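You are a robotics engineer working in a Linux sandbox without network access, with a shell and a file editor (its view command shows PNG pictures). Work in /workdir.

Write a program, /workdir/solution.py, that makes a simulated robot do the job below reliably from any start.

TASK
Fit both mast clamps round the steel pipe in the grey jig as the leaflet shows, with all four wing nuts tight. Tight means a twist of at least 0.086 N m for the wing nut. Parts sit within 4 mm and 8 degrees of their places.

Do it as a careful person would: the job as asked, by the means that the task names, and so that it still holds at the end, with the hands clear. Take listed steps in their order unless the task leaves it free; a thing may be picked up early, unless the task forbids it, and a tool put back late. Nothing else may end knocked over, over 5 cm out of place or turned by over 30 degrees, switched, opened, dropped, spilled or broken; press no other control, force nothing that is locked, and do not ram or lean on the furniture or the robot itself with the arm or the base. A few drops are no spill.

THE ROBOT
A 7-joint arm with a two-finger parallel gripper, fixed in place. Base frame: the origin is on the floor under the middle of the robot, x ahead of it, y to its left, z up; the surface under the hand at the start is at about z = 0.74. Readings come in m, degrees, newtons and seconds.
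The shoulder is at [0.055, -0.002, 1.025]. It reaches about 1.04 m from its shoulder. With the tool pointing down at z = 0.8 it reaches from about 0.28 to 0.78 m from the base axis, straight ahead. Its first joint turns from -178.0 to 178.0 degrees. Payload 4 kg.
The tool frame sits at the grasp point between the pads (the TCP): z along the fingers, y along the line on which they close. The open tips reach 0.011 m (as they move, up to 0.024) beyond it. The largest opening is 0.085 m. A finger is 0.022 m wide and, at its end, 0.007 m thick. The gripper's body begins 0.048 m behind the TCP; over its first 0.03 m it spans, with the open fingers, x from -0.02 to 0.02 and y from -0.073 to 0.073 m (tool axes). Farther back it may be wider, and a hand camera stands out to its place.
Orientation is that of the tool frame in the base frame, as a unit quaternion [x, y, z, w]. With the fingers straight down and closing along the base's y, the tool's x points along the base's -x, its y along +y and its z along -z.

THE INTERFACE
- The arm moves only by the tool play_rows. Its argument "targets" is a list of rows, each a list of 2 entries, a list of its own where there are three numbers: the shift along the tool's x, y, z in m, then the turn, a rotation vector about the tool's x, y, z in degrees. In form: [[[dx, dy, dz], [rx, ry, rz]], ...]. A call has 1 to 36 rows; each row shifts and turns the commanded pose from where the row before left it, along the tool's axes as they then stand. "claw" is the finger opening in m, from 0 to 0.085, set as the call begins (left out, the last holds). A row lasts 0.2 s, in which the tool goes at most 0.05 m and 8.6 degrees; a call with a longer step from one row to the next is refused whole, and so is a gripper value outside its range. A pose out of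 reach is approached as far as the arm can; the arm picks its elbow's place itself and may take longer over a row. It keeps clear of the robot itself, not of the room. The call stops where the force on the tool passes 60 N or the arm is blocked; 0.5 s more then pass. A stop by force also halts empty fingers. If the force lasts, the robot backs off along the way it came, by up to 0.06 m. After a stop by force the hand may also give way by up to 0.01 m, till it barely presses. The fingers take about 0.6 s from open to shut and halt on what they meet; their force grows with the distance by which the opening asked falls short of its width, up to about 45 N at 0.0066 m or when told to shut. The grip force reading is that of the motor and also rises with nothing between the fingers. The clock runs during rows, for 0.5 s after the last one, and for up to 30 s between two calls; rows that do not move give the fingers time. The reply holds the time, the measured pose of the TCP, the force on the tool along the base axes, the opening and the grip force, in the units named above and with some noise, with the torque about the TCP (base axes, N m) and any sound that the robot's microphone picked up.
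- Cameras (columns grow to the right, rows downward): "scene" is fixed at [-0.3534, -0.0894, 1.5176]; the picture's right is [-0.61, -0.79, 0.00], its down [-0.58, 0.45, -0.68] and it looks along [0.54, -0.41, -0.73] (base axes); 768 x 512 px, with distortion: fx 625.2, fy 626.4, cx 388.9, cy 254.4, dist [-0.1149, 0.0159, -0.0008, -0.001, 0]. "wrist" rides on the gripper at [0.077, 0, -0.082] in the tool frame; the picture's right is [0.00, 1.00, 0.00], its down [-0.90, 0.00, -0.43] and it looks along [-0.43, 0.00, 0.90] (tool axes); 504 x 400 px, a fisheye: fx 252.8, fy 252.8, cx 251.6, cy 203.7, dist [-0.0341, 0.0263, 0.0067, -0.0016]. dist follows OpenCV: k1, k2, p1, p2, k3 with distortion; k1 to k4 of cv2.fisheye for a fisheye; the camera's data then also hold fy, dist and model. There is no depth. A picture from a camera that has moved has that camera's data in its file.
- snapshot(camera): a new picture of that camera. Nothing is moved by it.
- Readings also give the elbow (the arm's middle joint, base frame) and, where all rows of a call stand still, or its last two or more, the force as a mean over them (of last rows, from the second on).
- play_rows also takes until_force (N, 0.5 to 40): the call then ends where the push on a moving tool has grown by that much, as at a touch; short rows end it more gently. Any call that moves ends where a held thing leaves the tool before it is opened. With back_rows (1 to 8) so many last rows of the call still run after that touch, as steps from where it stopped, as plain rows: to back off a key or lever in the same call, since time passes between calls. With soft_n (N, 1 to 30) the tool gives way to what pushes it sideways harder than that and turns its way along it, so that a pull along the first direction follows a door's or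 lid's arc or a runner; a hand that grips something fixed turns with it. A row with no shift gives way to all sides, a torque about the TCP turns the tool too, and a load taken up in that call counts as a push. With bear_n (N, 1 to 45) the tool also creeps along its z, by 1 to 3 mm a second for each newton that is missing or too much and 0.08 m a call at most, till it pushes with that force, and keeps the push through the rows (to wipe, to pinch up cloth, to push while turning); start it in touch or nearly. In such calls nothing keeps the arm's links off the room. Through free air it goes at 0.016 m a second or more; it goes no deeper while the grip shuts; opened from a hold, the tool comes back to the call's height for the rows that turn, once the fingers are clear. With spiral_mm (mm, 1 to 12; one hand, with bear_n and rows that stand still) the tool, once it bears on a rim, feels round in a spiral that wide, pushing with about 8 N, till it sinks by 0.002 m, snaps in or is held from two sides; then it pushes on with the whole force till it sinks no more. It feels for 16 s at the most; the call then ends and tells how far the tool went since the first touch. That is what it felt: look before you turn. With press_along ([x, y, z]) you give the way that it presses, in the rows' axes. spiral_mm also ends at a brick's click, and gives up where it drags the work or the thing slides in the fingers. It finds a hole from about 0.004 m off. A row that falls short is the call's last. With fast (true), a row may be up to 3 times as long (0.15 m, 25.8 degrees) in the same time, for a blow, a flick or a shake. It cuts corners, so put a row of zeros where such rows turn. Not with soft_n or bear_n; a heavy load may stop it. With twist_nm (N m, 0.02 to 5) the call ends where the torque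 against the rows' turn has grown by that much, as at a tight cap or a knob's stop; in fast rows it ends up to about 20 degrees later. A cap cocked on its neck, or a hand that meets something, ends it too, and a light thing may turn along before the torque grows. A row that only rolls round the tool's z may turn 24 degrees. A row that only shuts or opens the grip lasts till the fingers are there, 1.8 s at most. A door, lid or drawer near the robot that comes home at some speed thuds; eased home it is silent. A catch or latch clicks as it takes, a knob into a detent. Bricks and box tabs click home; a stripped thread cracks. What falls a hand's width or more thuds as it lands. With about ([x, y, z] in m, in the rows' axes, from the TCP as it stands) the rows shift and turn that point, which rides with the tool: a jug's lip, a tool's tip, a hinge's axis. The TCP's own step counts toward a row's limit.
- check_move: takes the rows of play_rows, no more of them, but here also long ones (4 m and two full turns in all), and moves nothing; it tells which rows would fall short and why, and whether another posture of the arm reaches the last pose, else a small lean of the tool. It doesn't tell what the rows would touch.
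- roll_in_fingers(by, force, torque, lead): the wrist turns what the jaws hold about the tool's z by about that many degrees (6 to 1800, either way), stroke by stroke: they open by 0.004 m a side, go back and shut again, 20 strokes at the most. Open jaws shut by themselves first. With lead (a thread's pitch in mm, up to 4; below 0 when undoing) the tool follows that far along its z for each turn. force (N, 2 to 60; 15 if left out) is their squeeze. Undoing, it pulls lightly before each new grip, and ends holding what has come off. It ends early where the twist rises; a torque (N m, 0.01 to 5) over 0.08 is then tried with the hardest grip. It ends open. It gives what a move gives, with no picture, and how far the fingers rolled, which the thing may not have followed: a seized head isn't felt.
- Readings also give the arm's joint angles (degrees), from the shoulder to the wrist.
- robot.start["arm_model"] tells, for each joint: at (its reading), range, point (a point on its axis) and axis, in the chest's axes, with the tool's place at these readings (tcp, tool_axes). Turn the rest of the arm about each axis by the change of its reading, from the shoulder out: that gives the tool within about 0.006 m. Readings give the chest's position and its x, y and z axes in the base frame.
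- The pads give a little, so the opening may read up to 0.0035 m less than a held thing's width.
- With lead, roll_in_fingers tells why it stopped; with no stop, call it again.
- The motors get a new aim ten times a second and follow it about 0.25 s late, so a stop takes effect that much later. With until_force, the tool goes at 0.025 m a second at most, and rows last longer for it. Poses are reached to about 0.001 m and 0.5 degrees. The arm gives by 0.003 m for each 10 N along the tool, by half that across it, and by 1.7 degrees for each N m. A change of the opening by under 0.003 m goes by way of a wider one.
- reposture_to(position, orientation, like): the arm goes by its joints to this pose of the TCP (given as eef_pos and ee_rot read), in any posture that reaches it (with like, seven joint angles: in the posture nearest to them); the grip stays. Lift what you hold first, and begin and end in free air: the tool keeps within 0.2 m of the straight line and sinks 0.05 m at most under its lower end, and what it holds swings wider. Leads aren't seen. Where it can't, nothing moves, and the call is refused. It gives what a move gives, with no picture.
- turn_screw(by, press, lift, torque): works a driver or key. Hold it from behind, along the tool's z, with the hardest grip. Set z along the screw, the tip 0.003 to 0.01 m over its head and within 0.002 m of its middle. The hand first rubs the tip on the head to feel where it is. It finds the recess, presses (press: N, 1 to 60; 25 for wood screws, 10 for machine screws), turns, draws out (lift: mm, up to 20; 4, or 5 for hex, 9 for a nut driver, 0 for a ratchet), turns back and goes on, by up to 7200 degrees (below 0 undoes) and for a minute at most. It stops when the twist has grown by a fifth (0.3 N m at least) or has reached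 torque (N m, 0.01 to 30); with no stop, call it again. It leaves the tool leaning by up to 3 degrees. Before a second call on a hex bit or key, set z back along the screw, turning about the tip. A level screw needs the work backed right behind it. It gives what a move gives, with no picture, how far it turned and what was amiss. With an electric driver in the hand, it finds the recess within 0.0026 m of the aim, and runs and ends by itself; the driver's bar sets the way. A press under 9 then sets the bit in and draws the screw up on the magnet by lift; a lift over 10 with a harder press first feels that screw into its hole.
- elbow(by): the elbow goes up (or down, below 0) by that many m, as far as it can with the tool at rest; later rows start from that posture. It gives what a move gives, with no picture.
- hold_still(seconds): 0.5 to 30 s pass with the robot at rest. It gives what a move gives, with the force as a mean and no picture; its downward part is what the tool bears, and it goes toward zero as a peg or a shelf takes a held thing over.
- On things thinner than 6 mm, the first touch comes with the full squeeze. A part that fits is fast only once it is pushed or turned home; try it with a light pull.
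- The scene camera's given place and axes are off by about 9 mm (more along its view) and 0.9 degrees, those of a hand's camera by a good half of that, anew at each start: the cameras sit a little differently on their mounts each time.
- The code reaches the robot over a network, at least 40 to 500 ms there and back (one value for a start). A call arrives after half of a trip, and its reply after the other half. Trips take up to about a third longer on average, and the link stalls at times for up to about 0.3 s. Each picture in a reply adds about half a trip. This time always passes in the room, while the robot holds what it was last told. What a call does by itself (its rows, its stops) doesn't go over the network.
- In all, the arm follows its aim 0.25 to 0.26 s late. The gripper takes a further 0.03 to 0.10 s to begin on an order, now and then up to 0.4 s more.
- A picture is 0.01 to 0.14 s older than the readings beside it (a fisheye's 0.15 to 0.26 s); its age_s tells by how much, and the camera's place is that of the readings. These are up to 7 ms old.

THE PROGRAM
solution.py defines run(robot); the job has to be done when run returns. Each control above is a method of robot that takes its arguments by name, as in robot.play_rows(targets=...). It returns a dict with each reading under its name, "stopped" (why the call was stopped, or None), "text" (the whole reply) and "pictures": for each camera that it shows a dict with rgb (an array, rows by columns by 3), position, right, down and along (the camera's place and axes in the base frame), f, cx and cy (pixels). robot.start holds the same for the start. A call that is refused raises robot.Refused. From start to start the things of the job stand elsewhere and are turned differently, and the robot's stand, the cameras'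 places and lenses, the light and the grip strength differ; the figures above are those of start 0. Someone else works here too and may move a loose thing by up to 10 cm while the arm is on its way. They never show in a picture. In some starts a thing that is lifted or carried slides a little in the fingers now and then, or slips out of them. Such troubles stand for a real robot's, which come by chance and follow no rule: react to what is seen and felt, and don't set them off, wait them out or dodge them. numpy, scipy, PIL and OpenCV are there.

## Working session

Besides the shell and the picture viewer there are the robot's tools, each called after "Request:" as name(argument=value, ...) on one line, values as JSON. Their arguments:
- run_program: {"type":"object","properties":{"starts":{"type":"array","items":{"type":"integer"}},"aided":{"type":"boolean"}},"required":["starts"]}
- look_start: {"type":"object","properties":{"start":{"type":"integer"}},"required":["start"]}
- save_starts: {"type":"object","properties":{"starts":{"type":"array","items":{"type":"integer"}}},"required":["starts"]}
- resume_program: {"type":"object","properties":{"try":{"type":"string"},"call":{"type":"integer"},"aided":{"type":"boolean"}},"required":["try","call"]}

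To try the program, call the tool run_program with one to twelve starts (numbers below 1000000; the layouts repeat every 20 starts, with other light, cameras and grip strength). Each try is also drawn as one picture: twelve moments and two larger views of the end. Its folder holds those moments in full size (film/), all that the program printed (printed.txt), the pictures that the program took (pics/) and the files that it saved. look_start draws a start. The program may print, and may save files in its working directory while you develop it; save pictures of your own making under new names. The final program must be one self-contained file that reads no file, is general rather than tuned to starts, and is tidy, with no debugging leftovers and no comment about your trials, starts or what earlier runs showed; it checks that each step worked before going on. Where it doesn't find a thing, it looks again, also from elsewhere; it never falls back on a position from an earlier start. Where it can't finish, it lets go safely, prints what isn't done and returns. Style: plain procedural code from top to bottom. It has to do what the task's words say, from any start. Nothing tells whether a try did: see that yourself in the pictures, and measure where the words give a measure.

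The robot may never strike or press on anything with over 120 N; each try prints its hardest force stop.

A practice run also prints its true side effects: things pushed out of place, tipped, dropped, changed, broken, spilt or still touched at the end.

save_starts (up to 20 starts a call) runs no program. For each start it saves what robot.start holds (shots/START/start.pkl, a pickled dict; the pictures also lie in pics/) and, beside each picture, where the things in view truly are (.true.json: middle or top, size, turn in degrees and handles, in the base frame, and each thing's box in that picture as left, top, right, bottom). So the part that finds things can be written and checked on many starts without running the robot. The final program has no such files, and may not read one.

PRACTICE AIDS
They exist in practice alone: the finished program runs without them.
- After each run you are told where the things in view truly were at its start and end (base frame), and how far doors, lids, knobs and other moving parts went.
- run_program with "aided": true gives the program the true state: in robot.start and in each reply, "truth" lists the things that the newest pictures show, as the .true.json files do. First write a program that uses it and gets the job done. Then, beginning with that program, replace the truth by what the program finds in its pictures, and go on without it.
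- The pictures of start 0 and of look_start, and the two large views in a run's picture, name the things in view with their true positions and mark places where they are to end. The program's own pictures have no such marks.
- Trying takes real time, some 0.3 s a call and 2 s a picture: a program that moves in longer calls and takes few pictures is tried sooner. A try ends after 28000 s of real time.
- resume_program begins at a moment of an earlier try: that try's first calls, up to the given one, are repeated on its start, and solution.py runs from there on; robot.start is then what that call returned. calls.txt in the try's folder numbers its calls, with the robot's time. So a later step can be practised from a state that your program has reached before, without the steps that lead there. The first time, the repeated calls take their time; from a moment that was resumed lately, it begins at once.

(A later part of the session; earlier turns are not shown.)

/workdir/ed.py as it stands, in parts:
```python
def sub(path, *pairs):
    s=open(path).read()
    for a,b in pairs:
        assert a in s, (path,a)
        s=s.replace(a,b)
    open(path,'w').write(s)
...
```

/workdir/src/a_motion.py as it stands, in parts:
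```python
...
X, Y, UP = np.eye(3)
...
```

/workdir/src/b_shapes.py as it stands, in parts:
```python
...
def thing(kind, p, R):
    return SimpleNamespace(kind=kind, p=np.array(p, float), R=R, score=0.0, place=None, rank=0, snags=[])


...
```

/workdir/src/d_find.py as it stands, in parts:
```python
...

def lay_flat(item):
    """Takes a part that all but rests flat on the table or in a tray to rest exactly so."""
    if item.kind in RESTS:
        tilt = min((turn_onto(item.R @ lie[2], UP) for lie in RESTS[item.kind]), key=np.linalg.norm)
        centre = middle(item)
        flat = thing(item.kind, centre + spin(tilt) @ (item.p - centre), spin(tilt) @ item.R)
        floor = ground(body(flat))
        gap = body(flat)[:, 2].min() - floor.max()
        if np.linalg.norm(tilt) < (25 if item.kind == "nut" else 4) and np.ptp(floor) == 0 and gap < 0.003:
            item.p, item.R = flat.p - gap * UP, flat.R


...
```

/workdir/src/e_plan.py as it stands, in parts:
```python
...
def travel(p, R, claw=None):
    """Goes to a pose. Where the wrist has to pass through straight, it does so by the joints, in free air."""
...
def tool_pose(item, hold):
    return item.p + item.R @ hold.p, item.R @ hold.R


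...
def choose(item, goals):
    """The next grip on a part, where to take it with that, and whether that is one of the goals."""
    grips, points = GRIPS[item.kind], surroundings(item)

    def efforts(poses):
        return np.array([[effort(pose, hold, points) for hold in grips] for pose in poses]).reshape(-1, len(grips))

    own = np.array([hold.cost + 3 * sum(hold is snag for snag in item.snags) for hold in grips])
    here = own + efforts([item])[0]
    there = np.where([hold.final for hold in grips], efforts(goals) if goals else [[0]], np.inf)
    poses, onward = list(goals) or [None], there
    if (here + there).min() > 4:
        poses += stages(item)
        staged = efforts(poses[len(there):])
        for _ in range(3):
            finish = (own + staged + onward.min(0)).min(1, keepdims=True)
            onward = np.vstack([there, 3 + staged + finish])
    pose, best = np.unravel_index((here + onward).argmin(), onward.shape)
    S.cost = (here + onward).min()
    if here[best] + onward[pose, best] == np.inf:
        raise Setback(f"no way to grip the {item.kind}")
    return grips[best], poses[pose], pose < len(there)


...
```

```bash
cd /workdir; cat src/g_hand.py src/h_job.py; cat src/dbg.py src/test_fall.py build.py
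```

```text
# ---------------------------------------------------------------- taking and putting

def nudge(shift, step=0.04, **options):
    """Goes by a shift from the commanded pose."""
    return move(S.p + shift, step=step, **options)


def feel(shift, force, step=0.004):
    """Goes slowly by a shift, till something pushes back. Tells whether it did."""
    start, axes = S.p, S.R
    stopped = nudge(shift, step, until_force=force)
    must(stopped, "as much as was asked")
    if stopped:
        S.p, S.R = start + unit(shift) * ((S.p - start) @ unit(shift)), axes
    return bool(stopped)


def carried(item):
    """The pose of a held part, as the hand stands now."""
    p, R = measured()
    return thing(item.kind, p + R @ item.in_hand.p, R @ item.in_hand.R)


def hand_for(item, goal):
    """The pose of the tool that brings a held part to a goal."""
    R = goal.R @ item.in_hand.R.T
    return goal.p - R @ item.in_hand.p, R


def squeeze(hold):
    return max(0, hold.width - 0.01)


def gripped(hold):
    """Whether the fingers stand as wide as they should in this grip."""
    return abs(S.reply["opening"] - hold.width) < min(0.0035, 0.6 * hold.width)


def slid(item, view):
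    """Where a view shows a held part to be. It is likeliest to have slid down or turned between the pads."""
    before = carried(item)
    x, y, z = view.tool.T
    pads = view.tcp + (finger_tip(view.opening) - 0.005) * z
    down = unit(y[2] * y - UP)
    aside = np.cross(y, down)
    pairs = np.array(list(product(np.arange(-0.002, 0.0101, 0.001), np.arange(-0.008, 0.0081, 0.001))))
    shifts, odds = pairs @ [down, aside], np.abs(pairs) @ [4, 12]
    trials = []
    for pitch in range(-30, 31, 3):
        trial = thing(item.kind, pads + spin(pitch * y) @ (before.p - pads), spin(pitch * y) @ before.R)
        scores = agreement([view], trial, shifts, 2.0) - odds - 0.003 * abs(pitch)
        trial.p, trial.score = trial.p + shifts[scores.argmax()], scores.max()
        trials.append(trial)
    none = np.zeros(3)
    freedom = np.array([np.r_[0.0007 * down, none], np.r_[0.0003 * aside, none], np.r_[0.0002 * y, none],
                        np.r_[np.radians(1) * np.cross(y, before.p - pads), y]])
    trials = [max(trials, key=lambda t: t.score), before]
    return max((fit_edges([view], trial, freedom, (3, 2, 1.5)) for trial in trials), key=lambda t: t.score)


def check_hold(item):
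    """Makes sure that a part is still in the hand, and notes how it has slid there. Returns a view past it."""
    view = look()
    if not gripped(item.hold):
        raise Setback(f"the {item.kind} has slipped out of the hand")
    if item.hold.width > 0.006:
        whole = mask_hand(SimpleNamespace(**vars(view)))
        best, before = slid(item, whole), carried(item)
        before.score = agreement([whole], before)[0]
        log("hold", item.kind, view.opening, round(before.score, 2), round(best.score, 2), ((best.p - before.p) @ view.tool * 1e3).round(1),
            (turn_between(before.R, best.R) @ before.R.T @ view.tool).round(1), versus(before))
        if best.score < 0.25:
            raise Setback(f"the {item.kind} is not in the hand as it should be")
        if best.score > before.score + (0.18 if item.kind == "nut" else 0.13):
            item.in_hand = thing(item.kind, (best.p - view.tcp) @ view.tool, view.tool.T @ best.R)
    return view


def grasp(item, hold, views):
    """Shuts the fingers on a part that these views show."""
    p, R = tool_pose(item, hold)
    travel(p - 0.045 * R[:, 2], R, claw=max(hold.opening, 0.05))
    view, score = look(), item.score
    fit_edges(views + [view], item, loose(0.002, 0.001, 3, 1))
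    log("before grip", item.kind, round(item.score, 2), round(agreement([view], item)[0], 2), versus(item))
    if agreement([view], item)[0] < 0.55 * score:
        raise Setback(f"the {item.kind} has moved")
    lay_flat(item)
    p, R = tool_pose(item, hold)
    gap = p[2] + finger_tip(hold.width) * R[2, 2] - 0.011 * abs(R[2, 0]) - ground(item.p[None])[0]
    if 0 < gap < 0.0015:  # a thin part that lies flat is only caught by fingers that brush what it lies on
        p = p - (gap + 0.0003) * UP
    item.snags.append(hold)
    must(rest(2, claw=hold.opening))
    settle(p - 0.022 * R[:, 2], R, 0.0012)
    if feel(0.021 * R[:, 2], 4):
        raise Setback(f"the fingers met something beside the {item.kind}")
    settle(p, R, 0.001)
    must(rest(3, claw=squeeze(hold)))
    if not gripped(hold):
        raise Setback(f"the fingers missed the {item.kind}")
    item.snags.pop()
    item.hold, item.in_hand, S.held = hold, thing(item.kind, (item.p - p) @ R, hold.R.T), item


def release(item):
    """Opens the fingers and draws the hand back."""
    at = carried(item)
    item.p, item.R, S.held = at.p, at.R, None
    must(rest(3, claw=item.hold.opening))
    must(nudge(-0.03 * S.R[:, 2], 0.012))


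def lower(p, R, height, force):
    """Lowers the tool to a pose from a height, till something touches. Returns how far above the pose that is."""
    settle(p + height * UP, R)
    touched = feel(-(height + 0.003) * UP, force)
    short = measured()[0][2] - p[2]
    log("lowered", touched, round(short * 1e3, 1), S.reply["ft_force"])
    return short


def put_down(item, pose, slack):
    """Sets a held part down on the table or a tray, where it may touch by slack too early."""
    p, R = tool_pose(pose, item.hold)
    travel(drawn_in(p + 0.04 * UP, R), R)
    if lower(p, R, 0.03, 3) > slack:
        raise Setback(f"something is in the way of the {item.kind}")
    release(item)


def back_off():
    """Gets the hand out into free air after a setback, with nothing in it that it has not lifted."""
    item = S.held
    if item and item.place:
        S.held = None
    elif item and S.reply["opening"] < squeeze(item.hold) + 0.0015:
        item.p, S.held = np.r_[carried(item).p[:2], item.p[2]], None
    if not S.held:
        rest(3, claw=min(0.085, S.reply["opening"] + 0.012))
        nudge(-0.025 * S.R[:, 2], 0.012)
    move(drawn_in(S.p + 0.03 * UP, S.R), step=0.015)


# ---------------------------------------------------------------- U-bolts, pipe and saddles

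# For each kind: the height over its place at which it is clear of the assembly, the height from which it is
# felt down, the push that means a touch, and how far short of its place it may stop.
INSERTS = {"bolt": (0.08, 0.05, 6, 0.003), "pipe": (0.09, 0.07, 8, 0.005), "saddle": (0.05, 0.016, 6, 0.003)}
# Where to try, in the jig's axes, when a part does not go in.
OFFSETS = 0.0013 * np.array([0 * X, Y, -Y, X, -X])


def fetch(kind, station):
    """Lifts a loose part in a grip that it can be fitted with, putting it down and taking it anew if need be.
    Returns it, the number of the goal that suits the grip, and a view past it."""
    for _ in range(5):
        search(kind)
        loose_parts = [item for item in of_kind(kind) if not item.place]
        if not loose_parts:
            raise Setback(f"a {kind} was not found")
        item = min(loose_parts, key=lambda item: item.rank + radius(item.p))
        item.rank += 0.3
        views = locate(item)
        goals = [] if kind == "nut" else goals_for(kind, station)
        hold, pose, final = choose(item, goals)
        log("chosen", kind, hold.width, round(S.cost, 1), final, posture(*tool_pose(item, hold)).round())
        grasp(item, hold, views)
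        must(move(drawn_in(S.p + 0.035 * UP, S.R), step=0.015))
        view = check_hold(item)
        if final:
            return item, next((index for index, goal in enumerate(goals) if goal is pose), None), view
        put_down(item, pose, 0.008)
        item.rank -= 1
    raise Setback(f"there is no good grip on the {kind}")


def watch_jig(item, p, R, view):
    """Carries a part to near a pose, where the jig shows past it as far as can be, and finds the jig anew."""
    options = []
    for shift in [0 * X] + [0.06 * heading(a) for a in range(0, 360, 45)]:
        at = drawn_in(p + shift, R)
        moved = SimpleNamespace(lens=view.lens, tcp=at, axes=R @ view.tool.T @ view.axes)
        shown = pick_pixels(view.free, outline(moved, S.jig, EDGES["jig"])[1], cv2.INTER_NEAREST).mean()
        free = reachable(at, R) and clearance([(at, R)], S.reply["opening"]) > 0.01
        options.append((min(shown, 0.7) - 3 * np.linalg.norm(shift) + free, at))
    travel(max(options, key=lambda option: option[0])[1], R)
    follow_jig([check_hold(item)], 0.05)


def insert(kind, station):
    """Fetches a part and lowers it into its place in the jig."""
    clear, start, force, slack = INSERTS[kind]
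    item, variant, view = fetch(kind, station)
    p, R = hand_for(item, goals_for(kind, station)[variant])
    watch_jig(item, p + clear * UP, R, view)
    goal = goals_for(kind, station)[variant]
    p, R = hand_for(item, goal)
    travel(drawn_in(p + clear * UP, R), R)
    if kind != "pipe":
        check_hold(item)
    p, R = hand_for(item, goal)
    if not reachable(p, R) or room(p, R, item.hold.width, surroundings(item)) < -0.002:
        raise Setback(f"the {kind} has turned too far in the hand")
    for offset in OFFSETS:
        if lower(p + S.jig.R @ offset, R, start, force) < slack:
            item.place = (kind, station)
            release(item)
            return item
        must(move(np.r_[S.p[:2], p[2] + start], step=0.01))
    raise Setback(f"the {kind} does not go into its place")


def require(item, well):
    """Counts a part as loose again unless it sits well."""
    if not well:
        item.place = None
        raise Setback(f"the {item.kind} does not sit right")


def fit_bolt(station):
    bolt = fitted("bolt", station) or insert("bolt", station)
    goal = min(goals_for("bolt", station), key=lambda goal: np.linalg.norm(goal.R - bolt.R))
    bolt.p, bolt.R = goal.p, goal.R
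    measure_legs(inspect(bolt, 0.15), bolt, 0.02)
    require(bolt, bolt.score > 0.33)


def pipe_offset(pipe):
    """How far the pipe lies off the jig's middle, in the jig's axes, and the views that show it."""
    views = inspect(pipe, 0.2)
    seen = sharpen(views, pipe)
    pipe.p, pipe.R, pipe.score = seen.p, seen.R, seen.score
    offset = (pipe.p - S.jig.p - PIPE_AXIS * UP) @ S.jig.R
    log("pipe", (offset * 1e3).round(1), round(pipe.score, 2), versus(pipe))
    require(pipe, pipe.score > 0.35 and np.linalg.norm(offset[1:]) < 0.004 and abs(offset[0]) < 0.03)
    return offset[0], views


def fit_pipe():
    """Lays the pipe into the U-bolts, and shifts it till it is in the middle."""
    pipe = fitted("pipe", 0) or insert("pipe", 0)
    for tolerance in (0.0016, 0.002, 0.0025, 0.003):
        offset, views = pipe_offset(pipe)
        if abs(offset) < tolerance:
            return
        hold = choose(pipe, [pipe])[0]
        grasp(pipe, hold, views)
        p, R = measured()
        must(nudge(0.005 * UP))
        lower(p - offset * S.jig.R[:, 0], R, 0.005, 8)
        release(pipe)
    raise Setback("the pipe does not stay in the middle")


def check_saddle(station, distance):
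    """Makes sure that a saddle sits on its U-bolt, and finds the tips of the legs in its holes."""
    saddle, bolt = fitted("saddle", station), fitted("bolt", station)
    views = inspect(bolt, distance)
    fit_edges(views, saddle, loose(0.002, 0.002, 2, 3))
    offset = saddle.p - goals_for("saddle", station)[0].p
    log("saddle", (offset @ S.jig.R * 1e3).round(1), (saddle.R[:, 2] @ S.jig.R).round(3), round(saddle.score, 2), versus(saddle))
    return views, saddle.score > 0.45 and np.linalg.norm(offset) < 0.004 and saddle.R[2, 2] > np.cos(np.radians(7))


def fit_saddle(station):
    if not fitted("saddle", station):
        bolt = fitted("bolt", station)
        measure_legs(inspect(bolt, 0.14), bolt, 0.02)
        insert("saddle", station)
    require(fitted("saddle", station), check_saddle(station, 0.15)[1])


# ---------------------------------------------------------------- wing nuts

PITCH, NUT_START = 0.00125, SADDLE_TOP + 0.0064
# The fingers turn a nut by its wings, as a fork this wide and with this much slack, and go back wide open.
FORK, SLACK, WIDE = 0.019, 36, 0.048
SNUG, TIGHT = 0.06, 0.17


def upright_at(tip, twist):
    """Tool axes for working on a leg: straight down, or leaning as little as the reach allows."""
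    for lean in range(12):
        R = with_twist(tip, pointing_down(0, lean, azimuth(tip) + 180), twist)
        if reachable(tip + 0.035 * UP, R):
            break
    return with_twist(tip + 0.02 * UP, R, twist)


def leg_tip(station, side):
    bolt = fitted("bolt", station)
    return bolt.p + side * LEG_Y * np.sign(bolt.R[:, 1] @ S.jig.R[:, 1]) * bolt.R[:, 1]


def takes_thread(nut, tip, R):
    """Presses a held nut lightly on a leg's tip and turns it. Tells whether it then holds against a pull."""
    foot = nut.in_hand.p
    settle(tip + 0.005 * UP - R @ foot, R)
    free = mean_force()
    touched = feel(-0.011 * UP, 3, 0.001)
    log("touch", touched, ((carried(nut).p - tip) @ S.jig.R * 1e3).round(1), S.reply["ft_force"])
    must(nudge(-0.0008 * UP))
    stopped = roll(290, 0.001, foot, twist_nm=0.15)
    log("turned", stopped, ((carried(nut).p - tip) @ S.jig.R * 1e3).round(1), S.reply["ft_force"], S.reply["torque"])
    down = np.r_[S.p[:2], measured()[0][2]]
    must(move(down + 0.0028 * UP))
    pull = (free - mean_force())[2]
    log("pull", round(pull, 1), ((carried(nut).p - tip) @ S.jig.R * 1e3).round(1))
    if pull > 1.5:
        must(move(down))
        return True
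    must(nudge(0.004 * UP))
    must(roll(twist_at(S.p, S.R) - twist_at(S.p, R), 0, foot))
    return False


def start_nut(station, side):
    """Fetches a wing nut and starts it on a leg. The open hand stays round it."""
    measure_legs(check_saddle(station, 0.13)[0], fitted("bolt", station), 0.008)
    nut = fetch("nut", station)[0]
    for _ in range(3):
        tip = leg_tip(station, side)
        R = upright_at(tip, 150)
        travel(drawn_in(tip + 0.03 * UP - R @ nut.in_hand.p, R), R)
        follow_jig([check_hold(nut)], 0.08)
        if np.linalg.norm(carried(nut).p - leg_tip(station, side) - 0.03 * UP) < 0.012:
            break
    if nut.in_hand.R[2, 2] > -np.cos(np.radians(12)):
        raise Setback("the wing nut has turned too far in the hand")
    source = nut.p, nut.R
    nut.place = ("nut", station, side)
    nut.p = np.r_[leg_tip(station, side)[:2], S.table + NUT_START]
    for offset in OFFSETS:
        if takes_thread(nut, leg_tip(station, side) + S.jig.R @ offset, R):
            at, S.held = carried(nut), None
            nut.p, nut.R = np.r_[at.p[:2], nut.p[2]], spin(bearing(at.R[:, 0]) * UP)
            must(rest(3, claw=WIDE))
            return nut
    nut.p, nut.R, nut.place = *source, None
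    raise Setback("the wing nut does not take the thread")


def fork_pose(nut):
    """The pose in which the fingers, loosely round a nut, just meet its wings; from there it can be turned furthest."""
    R = upright_at(nut.p, 0)
    behind = wrap(bearing(nut.R[:, 0]) - SLACK - bearing(R[:, 0]) - 45, 180) + 45
    R = R @ spin(-behind * UP)
    return nut.p + 0.007 * UP - finger_tip(FORK) * R[:, 2], R


def reach_nut(nut):
    """Brings the open hand round a nut that is on its leg."""
    for _ in range(3):
        p, R = fork_pose(nut)
        travel(p - 0.04 * R[:, 2], R, claw=WIDE)
        follow_jig([look()], 0.08)
        p, R = fork_pose(nut)
        if np.linalg.norm(p - 0.04 * R[:, 2] - S.p) < 0.01:
            break
    settle(p - 0.018 * R[:, 2], R)
    if feel(0.018 * R[:, 2], 4):
        raise Setback("the fingers met something beside the wing nut")


def stroke(nut, torque, step):
    """Turns a nut by its wings, by half a turn at most. Tells whether the twist rose by this torque."""
    p, R = fork_pose(nut)
    must(roll(twist_at(S.p, S.R) - twist_at(p, R), claw=WIDE, before=2))
    settle(p, R, 0.001)
    degrees = min(180, twist_at(p, R) + 150)
    stopped = roll(degrees, degrees / 360 * PITCH, claw=FORK, before=3, twist_nm=torque, step=step)
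    tight = "the torque grew" in (stopped or "")
    if not tight:
        must(stopped, "left the tool")
    turned = (bearing(R[:, 0]) - bearing(measured()[1][:, 0]) + 30) % 360 - 30
    nut.R = spin(-turned * UP) @ nut.R
    nut.p = np.r_[nut.p[:2], max(nut.p[2] - turned / 360 * PITCH, S.table + SADDLE_TOP - 0.002)]
    log("stroke", round(turned), bool(stopped), S.reply["torque"], S.reply["ft_force"], S.reply["opening"], round((nut.p[2] - S.table) * 1e3, 1))
    return tight


def leave_nut():
    must(roll(-12), "left the tool")
    must(rest(2, claw=WIDE))
    must(nudge(-0.03 * S.R[:, 2], 0.015))


def gap_under(nut):
    """How far a nut is from the saddle, going by the turns that it has made."""
    return nut.p[2] - S.table - SADDLE_TOP


def fit_nut(station, side):
    """Runs a nut down: the first of a clamp nearly to the saddle, the second till both are snug."""
    nut = fitted("nut", station, side)
    if nut:
        reach_nut(nut)
    else:
        nut = start_nut(station, side)
    paired = fitted("nut", station, -side)
    for _ in range(20):
        if gap_under(nut) < (-0.0015 if paired else 0.0006) or stroke(nut, SNUG, 22.5) and gap_under(nut) < 0.002:
            return leave_nut()
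    raise Setback("the wing nut does not run down")


def tighten_nut(station, side):
    if not fitted("nut", station, side):
        fit_nut(station, side)
    nut = fitted("nut", station, side)
    reach_nut(nut)
    tight = any(stroke(nut, TIGHT, 8) for _ in range(12))
    leave_nut()
    require(nut, tight)


# ---------------------------------------------------------------- the job

def check_assembly():
    if not all(check_saddle(station, 0.17)[1] for station in (1, -1)):
        raise Setback("a saddle does not show in its place")
    if abs(pipe_offset(fitted("pipe", 0))[0]) > 0.004:
        raise Setback("the pipe is off the middle")


def withdraw():
    overview([np.clip(wrap(azimuth(S.p) - S.middle), -20, 20)])


def attempt(step, *arguments):
    """Does a step. After a setback it puts back what it holds, and tries again."""
    for _ in range(TRIES):
        try:
            log("##", step.__name__, arguments)
            if S.held:
                put_down(S.held, S.held, np.inf)
            step(*arguments)
            return True
        except (Setback, S.robot.Refused) as setback:
            print(S.reply["time_s"], setback)
            log("SETBACK", setback)
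            back_off()
    return False


def let_go():
    """Lowers what is still in the hand till it touches, and leaves it there."""
    if S.held:
        nudge((S.table - S.p[2]) * UP, 0.004, until_force=3)
        S.held = None
        back_off()


def begin(robot):
    S.robot, S.reply, S.held, S.calibrated, S.table = robot, robot.start, None, False, 0.74
    S.things, S.cloth = [], np.zeros((0, 4))
    S.p, S.R = measured()
    learn_arm(robot.start)
    view = make_view(robot.start["pictures"]["wrist"], robot.start)
    S.mount = np.r_[view.axes.T @ view.tool @ CAMERA, 0, 0, 0]
    scene = robot.start["pictures"]["scene"]
    along = np.array(scene["along"])
    S.middle = azimuth(scene["position"] + along * (S.table - scene["position"][2]) / along[2])


def run(robot):
    begin(robot)
    legs = list(product((1, -1), repeat=2))
    steps = [("find the jig and the parts", survey)]
    steps += [("set a U-bolt into the jig", fit_bolt, station) for station in (1, -1)]
    steps += [("lay the pipe into the U-bolts", fit_pipe)]
    steps += [("set a saddle on a U-bolt", fit_saddle, station) for station in (1, -1)]
    steps += [("run a wing nut down", fit_nut, *leg) for leg in legs]
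    steps += [("tighten a wing nut", tighten_nut, *leg) for leg in legs]
    steps += [("make sure that a wing nut is still tight", tighten_nut, *leg) for leg in legs]
    steps += [("look the assembly over", check_assembly)]
    steps = steps[:STOP]
    while steps and attempt(*steps[0][1:]):
        steps.pop(0)
    if not attempt(withdraw):
        let_go()
    print("Not done: " + "; ".join(step[0] for step in steps) if steps else "Both clamps are fitted and tight.")


import pickle as _pickle, traceback as _tb
_OUT = open('out.txt', 'w'); _ROWS = open('rows.txt', 'w')
LOG = []; TRUTH = [None]
def log(*a):
    with np.printoptions(precision=4, suppress=True, linewidth=200):
        s = ' '.join(map(str, a)).replace('np.float64', '') + '\n'
    _OUT.write('%.0f p%d ' % (S.reply['time_s'], len(LOG) - 1) + s); _OUT.flush(); _ROWS.write(s)
def note(*a):
    r = S.reply; p, R = measured()
    extra = ' | '.join(l for l in r['text'].split('\n') if l.split(':')[0] not in ('time_s','eef_pos','ee_rot','ft_force','torque','opening','finger_force','joint angles','elbow','chest position','chest axes',"joints allow a turn about the tool's z of"))
    with np.printoptions(precision=4, suppress=True, linewidth=200):
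        _ROWS.write(' '.join(map(str, ('   ', r['time_s'], *a, r['eef_pos'], 'e', ((p - S.p) * 1e3).round(1), turn_between(S.R, R).round(1), 'F', r['ft_force'], r['torque'], 'op', r['opening'], 'q', np.round(r['joint angles']).astype(int), posture(p, R).round().astype(int), extra))) + '\n'); _ROWS.flush()
def keep(shot):
    TRUTH[0] = shot.get('truth')
    pic = dict(shot['pictures']['wrist']); pic.pop('rgb')
    LOG.append(dict(pic=pic, r={k: v for k, v in S.reply.items() if k != 'pictures'}, truth=shot.get('truth'), mount=S.mount.copy(), held=S.held and (S.held.kind, S.held.in_hand.p, S.held.in_hand.R),
                    things=[(t.kind, t.p.copy(), t.R.copy(), t.place) for t in getattr(S, 'things', [])]))
def versus(item):
    name = {'nut': 'wing nut', 'saddle': 'pipe saddle', 'bolt': 'u-bolt', 'pipe': 'short steel pipe'}[item.kind]
    c = item.p + item.R @ {'nut': .0095 * UP, 'saddle': -.012 * UP, 'bolt': -.038 * UP, 'pipe': 0 * UP}[item.kind]
    T = [t for t in TRUTH[0] or [] if t['name'] == name]
    if not T: return ''
    t = min(T, key=lambda t: np.linalg.norm(c - t['centre']))
    return 'vs %s tilt %s' % (((c - t['centre']) * 1e3).round(1), t['tilt'])
_run = run
def run(robot):
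    try: _run(robot)
    except Exception:
        log(_tb.format_exc()); print(_tb.format_exc()[-400:])
    _pickle.dump(dict(LOG=LOG, S={k: v for k, v in vars(S).items() if k not in ('robot', 'reply')}), open('log.pkl', 'wb'))

_run2 = _run
def _fall(kind, rounds):
    rng = np.random.default_rng(int(abs(S.mount[0]) * 1e6))
    item = min(of_kind(kind), key=lambda t: abs(radius(t.p) - .55))
    for n in range(rounds):
        try:
            if not any(item is t for t in S.things):
                search(kind); item = S.things[-1]
            for _ in range(5):
                views = locate(item)
                hold, pose, final = choose(item, [])
                log("chosen", kind, hold.width, round(S.cost, 1), final, 'tilt', round(np.degrees(np.arccos(min(1, -tool_pose(item, hold)[1][2, 2])))), 'lie', item.R[2].round(2))
                grasp(item, hold, views)
                must(move(drawn_in(S.p + 0.035 * UP, S.R), step=0.015))
                check_hold(item)
                if final: break
                put_down(item, pose, 0.008)
            spot = free_spots(item, 1)[0]; a = azimuth(spot)
            lean = 58
            R = pointing_down(a + rng.choice([0, 15, -15, 25]), lean, a + 180)
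            if kind == 'saddle' and n % 2: R = pointing_down(a + 90, lean, a + 180)
            p = spot + 0.05 * UP
            travel(p, R)
            at = carried(item); S.held = None; rest(4, claw=0.06); nudge(0.04 * UP)
            item.p = np.r_[at.p[:2], S.table + 0.01]
            log('DROPPED')
        except Setback as e:
            log('SETBACK', e); back_off()
            if S.held: put_down(S.held, S.held, np.inf)
def _run(robot):
    jig = [t for t in robot.start['truth'] if 'jig' in t['name']][0]['centre']
    mode = 'nut' if 1 else None
    if not mode: return _run2(robot)
    begin(robot); attempt(survey); _fall(mode, 6)
import glob,sys,re
src=''.join(open(f).read() for f in sorted(glob.glob('/workdir/src/[a-z]_*.py')))
stop=sys.argv[1] if len(sys.argv)>1 else '99'
open('/workdir/solution.py','w').write(src+open('/workdir/src/dbg.py').read()+'\nSTOP=%s\nTRIES=%s\n'%(stop,sys.argv[2] if len(sys.argv)>2 else 2))
compile(open('/workdir/solution.py').read(),'s','exec')
```

```bash
cd /workdir; cat > /tmp/e.py <<'EOF'
from ed import sub, between
sub('src/d_find.py', ('''def lay_flat(item):
    """Takes a part that all but rests flat on the table or in a tray to rest exactly so."""''', '''def laid_flat(item):
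    """The pose of a part, made exact if it all but rests flat on the table or in a tray."""'''),
 ('''            item.p, item.R = flat.p - gap * UP, flat.R
''', '''            return thing(item.kind, flat.p - gap * UP, flat.R)
    return item
'''))
sub('src/f_look.py', ('''            lay_flat(item)
''', ''))
sub('src/e_plan.py', ('here = own + efforts([item])[0]', 'here = own + efforts([laid_flat(item)])[0]'))
sub('src/g_hand.py', ('''    p, R = tool_pose(item, hold)
    travel(p - 0.045''', '''    p, R = tool_pose(laid_flat(item), hold)
    travel(p - 0.045'''), ('''    lay_flat(item)
    p, R = tool_pose(item, hold)
''', '''    flat = laid_flat(item)
    p, R = tool_pose(flat, hold)
'''), ('thing(item.kind, (item.p - p) @ R, hold.R.T), item', 'thing(item.kind, (flat.p - p) @ R, hold.R.T), item'))
EOF
PYTHONPATH=. python /tmp/e.py; grep -n "lay_flat" src/*.py t*.py; python build.py 99 6; cat t11.py | head -50; cat brief.sh sh.sh
```

```text
from dev import *
import sys,time
M=pickle.load(open('mounts.pkl','rb'))
for k in map(int,sys.argv[1:]):
    L=load(k); begin(L); S.table=.74; S.things=[]; T=things(L); t0=time.time()
    TT=[true_thing(t) for t in T]; TT=[t for t in TT if t]
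    lf=[t for t in T if 'leaf' in t['name']][0]; c=np.array(lf['centre']); c[2]=.74; n=heading(lf['yaw']+90); n*=np.sign(n@(c-S.shoulder)); TT.append(thing('leaflet',c,spin((bearing(n)-90)*UP)))
    S.middle=azimuth([t for t in TT if t.kind=='jig'][0].p)
    def rep(kind,F,n):
        s=''
        for f in F:
            t=min([t for t in TT if t.kind==kind or 'tray' in kind and 'tray' in t.kind],key=lambda t:np.linalg.norm(t.p-f.p))
            ax=2 if kind=='bolt' else 0
            s+=' %.0f/%.0f(%.2f)'%(np.linalg.norm(t.p-f.p)*1e3,wrap(bearing(f.R[:,ax])-bearing(t.R[:,ax]),90 if 'tray' in kind else 180),f.merit)
        rest=[t.merit for t in S.trials if all(np.linalg.norm(middle(t)-middle(f))>.02 for f in F)]
        return ' | '+kind[:4]+s+(' MISS' if len(F)<n else '')+' ~%.2f'%max(rest+[0])
    V=[mv(l) for l in L if l['name']=='survey']; learn_wood(V)
    o=str(k)
    F=find(V,'leaflet'); o+=rep('leaflet',F,1); o+=rep('jig',find(V,'jig',besides=F),1)
    S.mount=M[k][0]; S.calibrated=True; V=[mv(l) for l in L if l['name'] in('survey',)]
    S.things=[]
    for kind,n in (('leaflet',1),('jig',1),('tray',2),('pipe',1),('saddle',2),('bolt',2),('nut',4)):
        F=find(V,kind,n,besides=[t for t in S.things if 'tray' not in t.kind and (t.kind=='leaflet' or LOOKS[t.kind][0]==LOOKS[kind][0])]); o+=rep(kind,F,n); S.things+=F
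    print(o,'%.0fs'%(time.time()-t0),flush=True)
W=200 ./sh.sh $1 'located|chosen|SETB|DROP|hold|lowered|Error' | cut -d' ' -f2- | sed -E 's/^(p[0-9]+) located .*\] ([0-9.]+) \[.*tilt/\1 loc \2 T/; s/^p[0-9]+ hold [a-z]+ ([0-9.]+) ([0-9.]+) ([0-9.]+).*tilt/hold \1 \2 \3 T/; s/^p[0-9]+ chosen [a-z]+ ([0-9.]{1,6})[0-9]* ([-0-9.]+) (.)[a-z]+ (tilt [0-9]+)?.*/ch \1 c\2 \3 \4/; s/^p[0-9]+ lowered (.)[a-z]+ ([-0-9.]+).*/low \1 \2/; s/^p[0-9]+ DROPPED/DROP\n/' | tr '\n' ';' | sed 's/;;/\n/g'; echo
#!/bin/bash
# sh.sh start [grep-pattern] : show out.txt of the latest run of a start
cut -c1-${W:-170} $(ls -d /workdir/runs/*_start$1 | tail -1)/out.txt | grep -v travel | grep -E "${2:-.}"
```

```bash
cd /workdir; cat par.sh; (timeout 560 ./par.sh t11.py "20 21 22 23 24 25 26 27 28 29" "30 31 32 33 34 35 36 37 38 39" | cut -c1-330) 
```

```text
#!/bin/bash
# usage: par.sh script  -> runs layouts 0..19 on 2 cpus
export OMP_NUM_THREADS=1 OPENBLAS_NUM_THREADS=1
python $1 ${2:-0 1 2 3 4 5 6 7 8 9} > o1.txt 2>&1 &
python $1 ${3:-10 11 12 13 14 15 16 17 18 19} > o2.txt 2>&1; wait; cat o1.txt o2.txt
Traceback (most recent call last):
  File "/workdir/t11.py", line 5, in <module>
    L=load(k); begin(L); S.table=.74; S.things=[]; T=things(L); t0=time.time()
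  File "/workdir/ds.py", line 3, in load
    return pickle.load(open(glob.glob(f'/workdir/runs/01[567]_start{20+k}/log.pkl')[0],'rb'))
                            ~~~~~~~~~~~~~~~~~~~~~~~~~~~~~~~~~~~~~~~~~~~~~~~~~~~~~~~^^^
IndexError: list index out of range
Traceback (most recent call last):
  File "/workdir/t11.py", line 5, in <module>
    L=load(k); begin(L); S.table=.74; S.things=[]; T=things(L); t0=time.time()
  File "/workdir/ds.py", line 3, in load
    return pickle.load(open(glob.glob(f'/workdir/runs/01[567]_start{20+k}/log.pkl')[0],'rb'))
                            ~~~~~~~~~~~~~~~~~~~~~~~~~~~~~~~~~~~~~~~~~~~~~~~~~~~~~~~^^^
IndexError: list index out of range
```

```bash
cd /workdir; (timeout 570 ./par.sh t11.py | cut -c1-330) 
```

```text
0 | leaf 4/-0(0.84) ~0.42 | jig 2/-1(0.86) ~0.53 | leaf 1/0(0.83) ~0.10 | jig 0/-0(0.81) ~0.38 | tray 1/0(0.89) 3/-0(0.75) ~0.00 | pipe 2/1(0.67) ~0.34 | sadd 3/1(0.72) 4/1(0.70) ~0.17 | bolt 2/-1(0.62) 2/-1(0.55) ~0.26 | nut 1/7(0.47) 1/-3(0.41) 4/5(0.32) 2/-11(0.27) ~0.00 23s
1 | leaf 1/1(0.80) ~0.27 | jig 1/0(0.66) ~0.27 | leaf 3/0(0.83) ~0.27 | jig 1/-0(0.81) ~0.25 | tray 1/-0(0.94) 1/-0(0.85) ~0.00 | pipe 1/-0(0.77) ~0.44 | sadd 1/-1(0.74) 1/-0(0.69) ~0.19 | bolt 1/-0(0.67) 2/-1(0.57) ~0.29 | nut 1/1(0.53) 2/-1(0.53) 3/0(0.47) 2/1(0.41) ~0.08 24s
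2 | leaf 6/1(0.79) ~0.13 | jig 6/1(0.91) ~0.02 | leaf 1/0(0.85) ~0.20 | jig 0/0(0.89) ~0.45 | tray 1/-0(0.92) 1/-0(0.90) ~0.00 | pipe 1/-0(0.73) ~0.56 | sadd 1/-0(0.82) 1/-0(0.78) ~0.22 | bolt 1/-0(0.71) 0/0(0.69) ~0.33 | nut 0/0(0.55) 2/0(0.55) 1/-0(0.51) 0/-1(0.45) ~0.05 20s
3 | leaf 6/-0(0.84) ~0.14 | jig 3/-0(0.87) ~0.34 | leaf 1/0(0.85) ~0.18 | jig 1/0(0.85) ~0.50 | tray 2/-0(0.92) 1/1(0.87) ~0.00 | pipe 2/1(0.72) ~0.38 | sadd 1/0(0.81) 1/-0(0.75) ~0.18 | bolt 1/0(0.65) 1/-0(0.61) ~0.31 | nut 2/-1(0.58) 1/-0(0.48) 1/-2(0.46) 2/-0(0.28) ~0.00 19s
4 | leaf 16/1(0.59) ~0.17 | jig 15/-0(0.59) ~0.40 | leaf 2/0(0.86) ~0.20 | jig 1/-0(0.84) ~0.42 | tray 0/0(0.88) 1/-0(0.84) ~0.00 | pipe 2/0(0.75) ~0.41 | sadd 1/-1(0.79) 1/-0(0.68) ~0.23 | bolt 3/-0(0.69) 3/-1(0.65) ~0.31 | nut 1/-6(0.53) 3/-2(0.50) 1/0(0.48) 1/-9(0.47) ~0.00 21s
5 | leaf 2/-1(0.72) ~0.24 | jig 0/-2(0.58) ~0.12 | leaf 3/-0(0.85) ~0.13 | jig 1/-0(0.80) ~0.17 | tray 0/-0(0.82) 1/0(0.82) ~0.00 | pipe 1/1(0.67) ~0.29 | sadd 0/0(0.72) 2/0(0.61) ~0.20 | bolt 2/1(0.64) 1/1(0.61) ~0.30 | nut 1/-2(0.51) 1/1(0.45) 1/1(0.43) 2/2(0.33) ~0.17 20s
6 | leaf 7/-0(0.81) ~0.13 | jig 6/0(0.89) ~0.30 | leaf 1/-0(0.87) ~0.16 | jig 1/0(0.86) ~0.34 | tray 1/-0(0.96) 1/-0(0.90) ~0.00 | pipe 1/-0(0.73) ~0.33 | sadd 0/0(0.73) 1/-0(0.65) ~0.19 | bolt 2/-1(0.61) 1/0(0.58) ~0.26 | nut 1/-2(0.55) 2/-1(0.52) 1/1(0.51) 1/2(0.45) ~0.18 22s
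7 | leaf 6/0(0.82) ~0.15 | jig 4/1(0.90) ~0.37 | leaf 0/-0(0.86) ~0.21 | jig 0/0(0.84) ~0.30 | tray 2/0(0.88) 1/-0(0.82) ~0.00 | pipe 1/1(0.76) ~0.31 | sadd 1/0(0.76) 3/1(0.72) ~0.18 | bolt 1/-0(0.62) 3/-0(0.59) ~0.29 | nut 1/-1(0.51) 1/-1(0.47) 2/4(0.41) 4/6(0.33) ~0.00 19s
8 | leaf 9/0(0.78) ~0.27 | jig 7/0(0.90) ~0.44 | leaf 1/0(0.84) ~0.22 | jig 0/1(0.90) ~0.48 | tray 2/-0(0.85) 1/0(0.85) ~0.00 | pipe 1/0(0.74) ~0.31 | sadd 1/0(0.83) 2/0(0.79) ~0.23 | bolt 2/-1(0.68) 2/-1(0.61) ~0.30 | nut 1/0(0.56) 3/0(0.50) 1/-3(0.48) 1/-8(0.37) ~0.00 22s
9 | leaf 4/0(0.83) ~0.11 | jig 3/-0(0.87) ~0.29 | leaf 2/1(0.80) ~0.23 | jig 1/-0(0.83) ~0.25 | tray 2/0(0.90) 2/-0(0.84) ~0.00 | pipe 2/0(0.74) ~0.44 | sadd 1/0(0.73) 1/1(0.54) ~0.18 | bolt 4/-1(0.62) 3/-1(0.61) ~0.29 | nut 3/4(0.47) 2/-0(0.42) 3/0(0.40) 9/3(0.25) ~0.00 20s
10 | leaf 0/-0(0.81) ~0.15 | jig 5/-0(0.81) ~0.36 | leaf 0/0(0.85) ~0.19 | jig 2/0(0.86) ~0.41 | tray 2/-0(0.92) 1/-0(0.89) ~0.00 | pipe 2/0(0.72) ~0.35 | sadd 3/-1(0.79) 1/1(0.77) ~0.15 | bolt 2/-1(0.63) 2/-0(0.63) ~0.29 | nut 1/2(0.53) 2/-0(0.48) 2/-0(0.45) 2/-0(0.43) ~0.00 23s
11 | leaf 8/-0(0.66) ~0.18 | jig 6/0(0.82) ~0.38 | leaf 2/-0(0.85) ~0.18 | jig 1/0(0.91) ~0.07 | tray 1/-0(0.93) 1/0(0.85) ~0.00 | pipe 0/0(0.75) ~0.35 | sadd 1/1(0.83) 1/-1(0.75) ~0.23 | bolt 2/-0(0.70) 1/-0(0.66) ~0.32 | nut 1/2(0.52) 1/0(0.52) 2/-5(0.41) 3/-3(0.39) ~0.14 24s
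12 | leaf 13/-2(0.55) ~0.19 | jig 13/0(0.85) ~0.54 | leaf 2/-0(0.85) ~0.04 | jig 1/1(0.86) ~0.24 | tray 1/0(0.87) 0/-0(0.83) ~0.00 | pipe 1/0(0.72) ~0.42 | sadd 2/-0(0.85) 1/0(0.85) ~0.19 | bolt 2/-0(0.61) 1/-1(0.58) ~0.00 | nut 0/-7(0.51) 1/0(0.51) 1/-2(0.48) 1/-0(0.43) ~0.00 19s
13 | leaf 2/1(0.77) ~0.40 | jig 6/-0(0.88) ~0.27 | leaf 0/0(0.84) ~0.42 | jig 1/-0(0.88) ~0.37 | tray 2/-0(0.87) 2/0(0.76) ~0.00 | pipe 2/1(0.65) ~0.35 | sadd 2/1(0.78) 1/-1(0.73) ~0.17 | bolt 2/-1(0.53) 1/-1(0.46) ~0.20 | nut 2/-3(0.44) 1/-2(0.42) 1/-2(0.36) 2/5(0.34) ~0.00 21s
14 | leaf 7/-0(0.76) ~0.40 | jig 3/-0(0.81) ~0.08 | leaf 2/0(0.81) ~0.06 | jig 1/-0(0.89) ~0.06 | tray 2/-1(0.91) 2/-0(0.84) ~0.00 | pipe 2/-1(0.77) ~0.47 | sadd 1/1(0.75) 0/-1(0.67) ~0.18 | bolt 0/-2(0.58) 2/-2(0.55) ~0.29 | nut 3/1(0.42) 1/-0(0.40) 2/-3(0.32) 2/-1(0.27) ~0.06 23s
15 | leaf 10/1(0.67) ~0.23 | jig 3/1(0.60) ~0.16 | leaf 1/-0(0.84) ~0.04 | jig 1/0(0.82) ~0.35 | tray 1/-0(0.91) 1/-0(0.77) ~0.00 | pipe 2/-0(0.63) ~0.28 | sadd 1/1(0.68) 1/0(0.68) ~0.21 | bolt 2/-0(0.62) 2/-1(0.62) ~0.31 | nut 2/-2(0.53) 2/-5(0.51) 1/-1(0.39) 1/2(0.39) ~0.00 21s
16 | leaf 6/1(0.65) ~0.46 | jig 8/1(0.90) ~0.56 | leaf 4/0(0.77) ~0.35 | jig 2/0(0.90) ~0.49 | tray 5/1(0.85) 3/1(0.80) ~0.00 | pipe 6/1(0.60) ~0.31 | sadd 3/-4(0.68) 2/2(0.63) ~0.21 | bolt 8/3(0.54) 7/1(0.53) ~0.27 | nut 1/5(0.44) 1/5(0.43) 1/3(0.31) MISS ~0.03 23s
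17 | leaf 3/0(0.83) ~0.19 | jig 3/0(0.91) ~0.56 | leaf 1/-0(0.86) ~0.17 | jig 1/-0(0.91) ~0.28 | tray 1/0(0.88) 1/0(0.87) ~0.00 | pipe 1/0(0.72) ~0.34 | sadd 1/1(0.77) 4/-0(0.76) ~0.17 | bolt 2/-0(0.61) 2/0(0.60) ~0.30 | nut 2/-0(0.52) 1/1(0.51) 1/2(0.50) 1/-0(0.44) ~0.00 21s
18 | leaf 6/0(0.83) ~0.23 | jig 7/1(0.78) ~0.06 | leaf 1/-0(0.87) ~0.16 | jig 1/0(0.82) ~0.13 | tray 1/0(0.91) 1/-0(0.90) ~0.00 | pipe 1/0(0.77) ~0.16 | sadd 1/0(0.77) 5/-1(0.71) ~0.16 | bolt 2/-0(0.71) 1/0(0.67) ~0.31 | nut 1/0(0.48) 4/-2(0.45) 1/-5(0.40) 3/0(0.33) ~0.14 20s
19 | leaf 2/0(0.73) ~0.18 | jig 2/-0(0.91) ~0.33 | leaf 0/-0(0.87) ~0.12 | jig 1/-0(0.91) ~0.37 | tray 1/-0(0.92) 1/0(0.89) ~0.00 | pipe 1/1(0.74) ~0.47 | sadd 2/0(0.78) 1/-1(0.77) ~0.20 | bolt 2/0(0.64) 1/-0(0.63) ~0.29 | nut 0/1(0.51) 1/-2(0.49) 1/-0(0.48) 1/-3(0.42) ~0.00 19s
```

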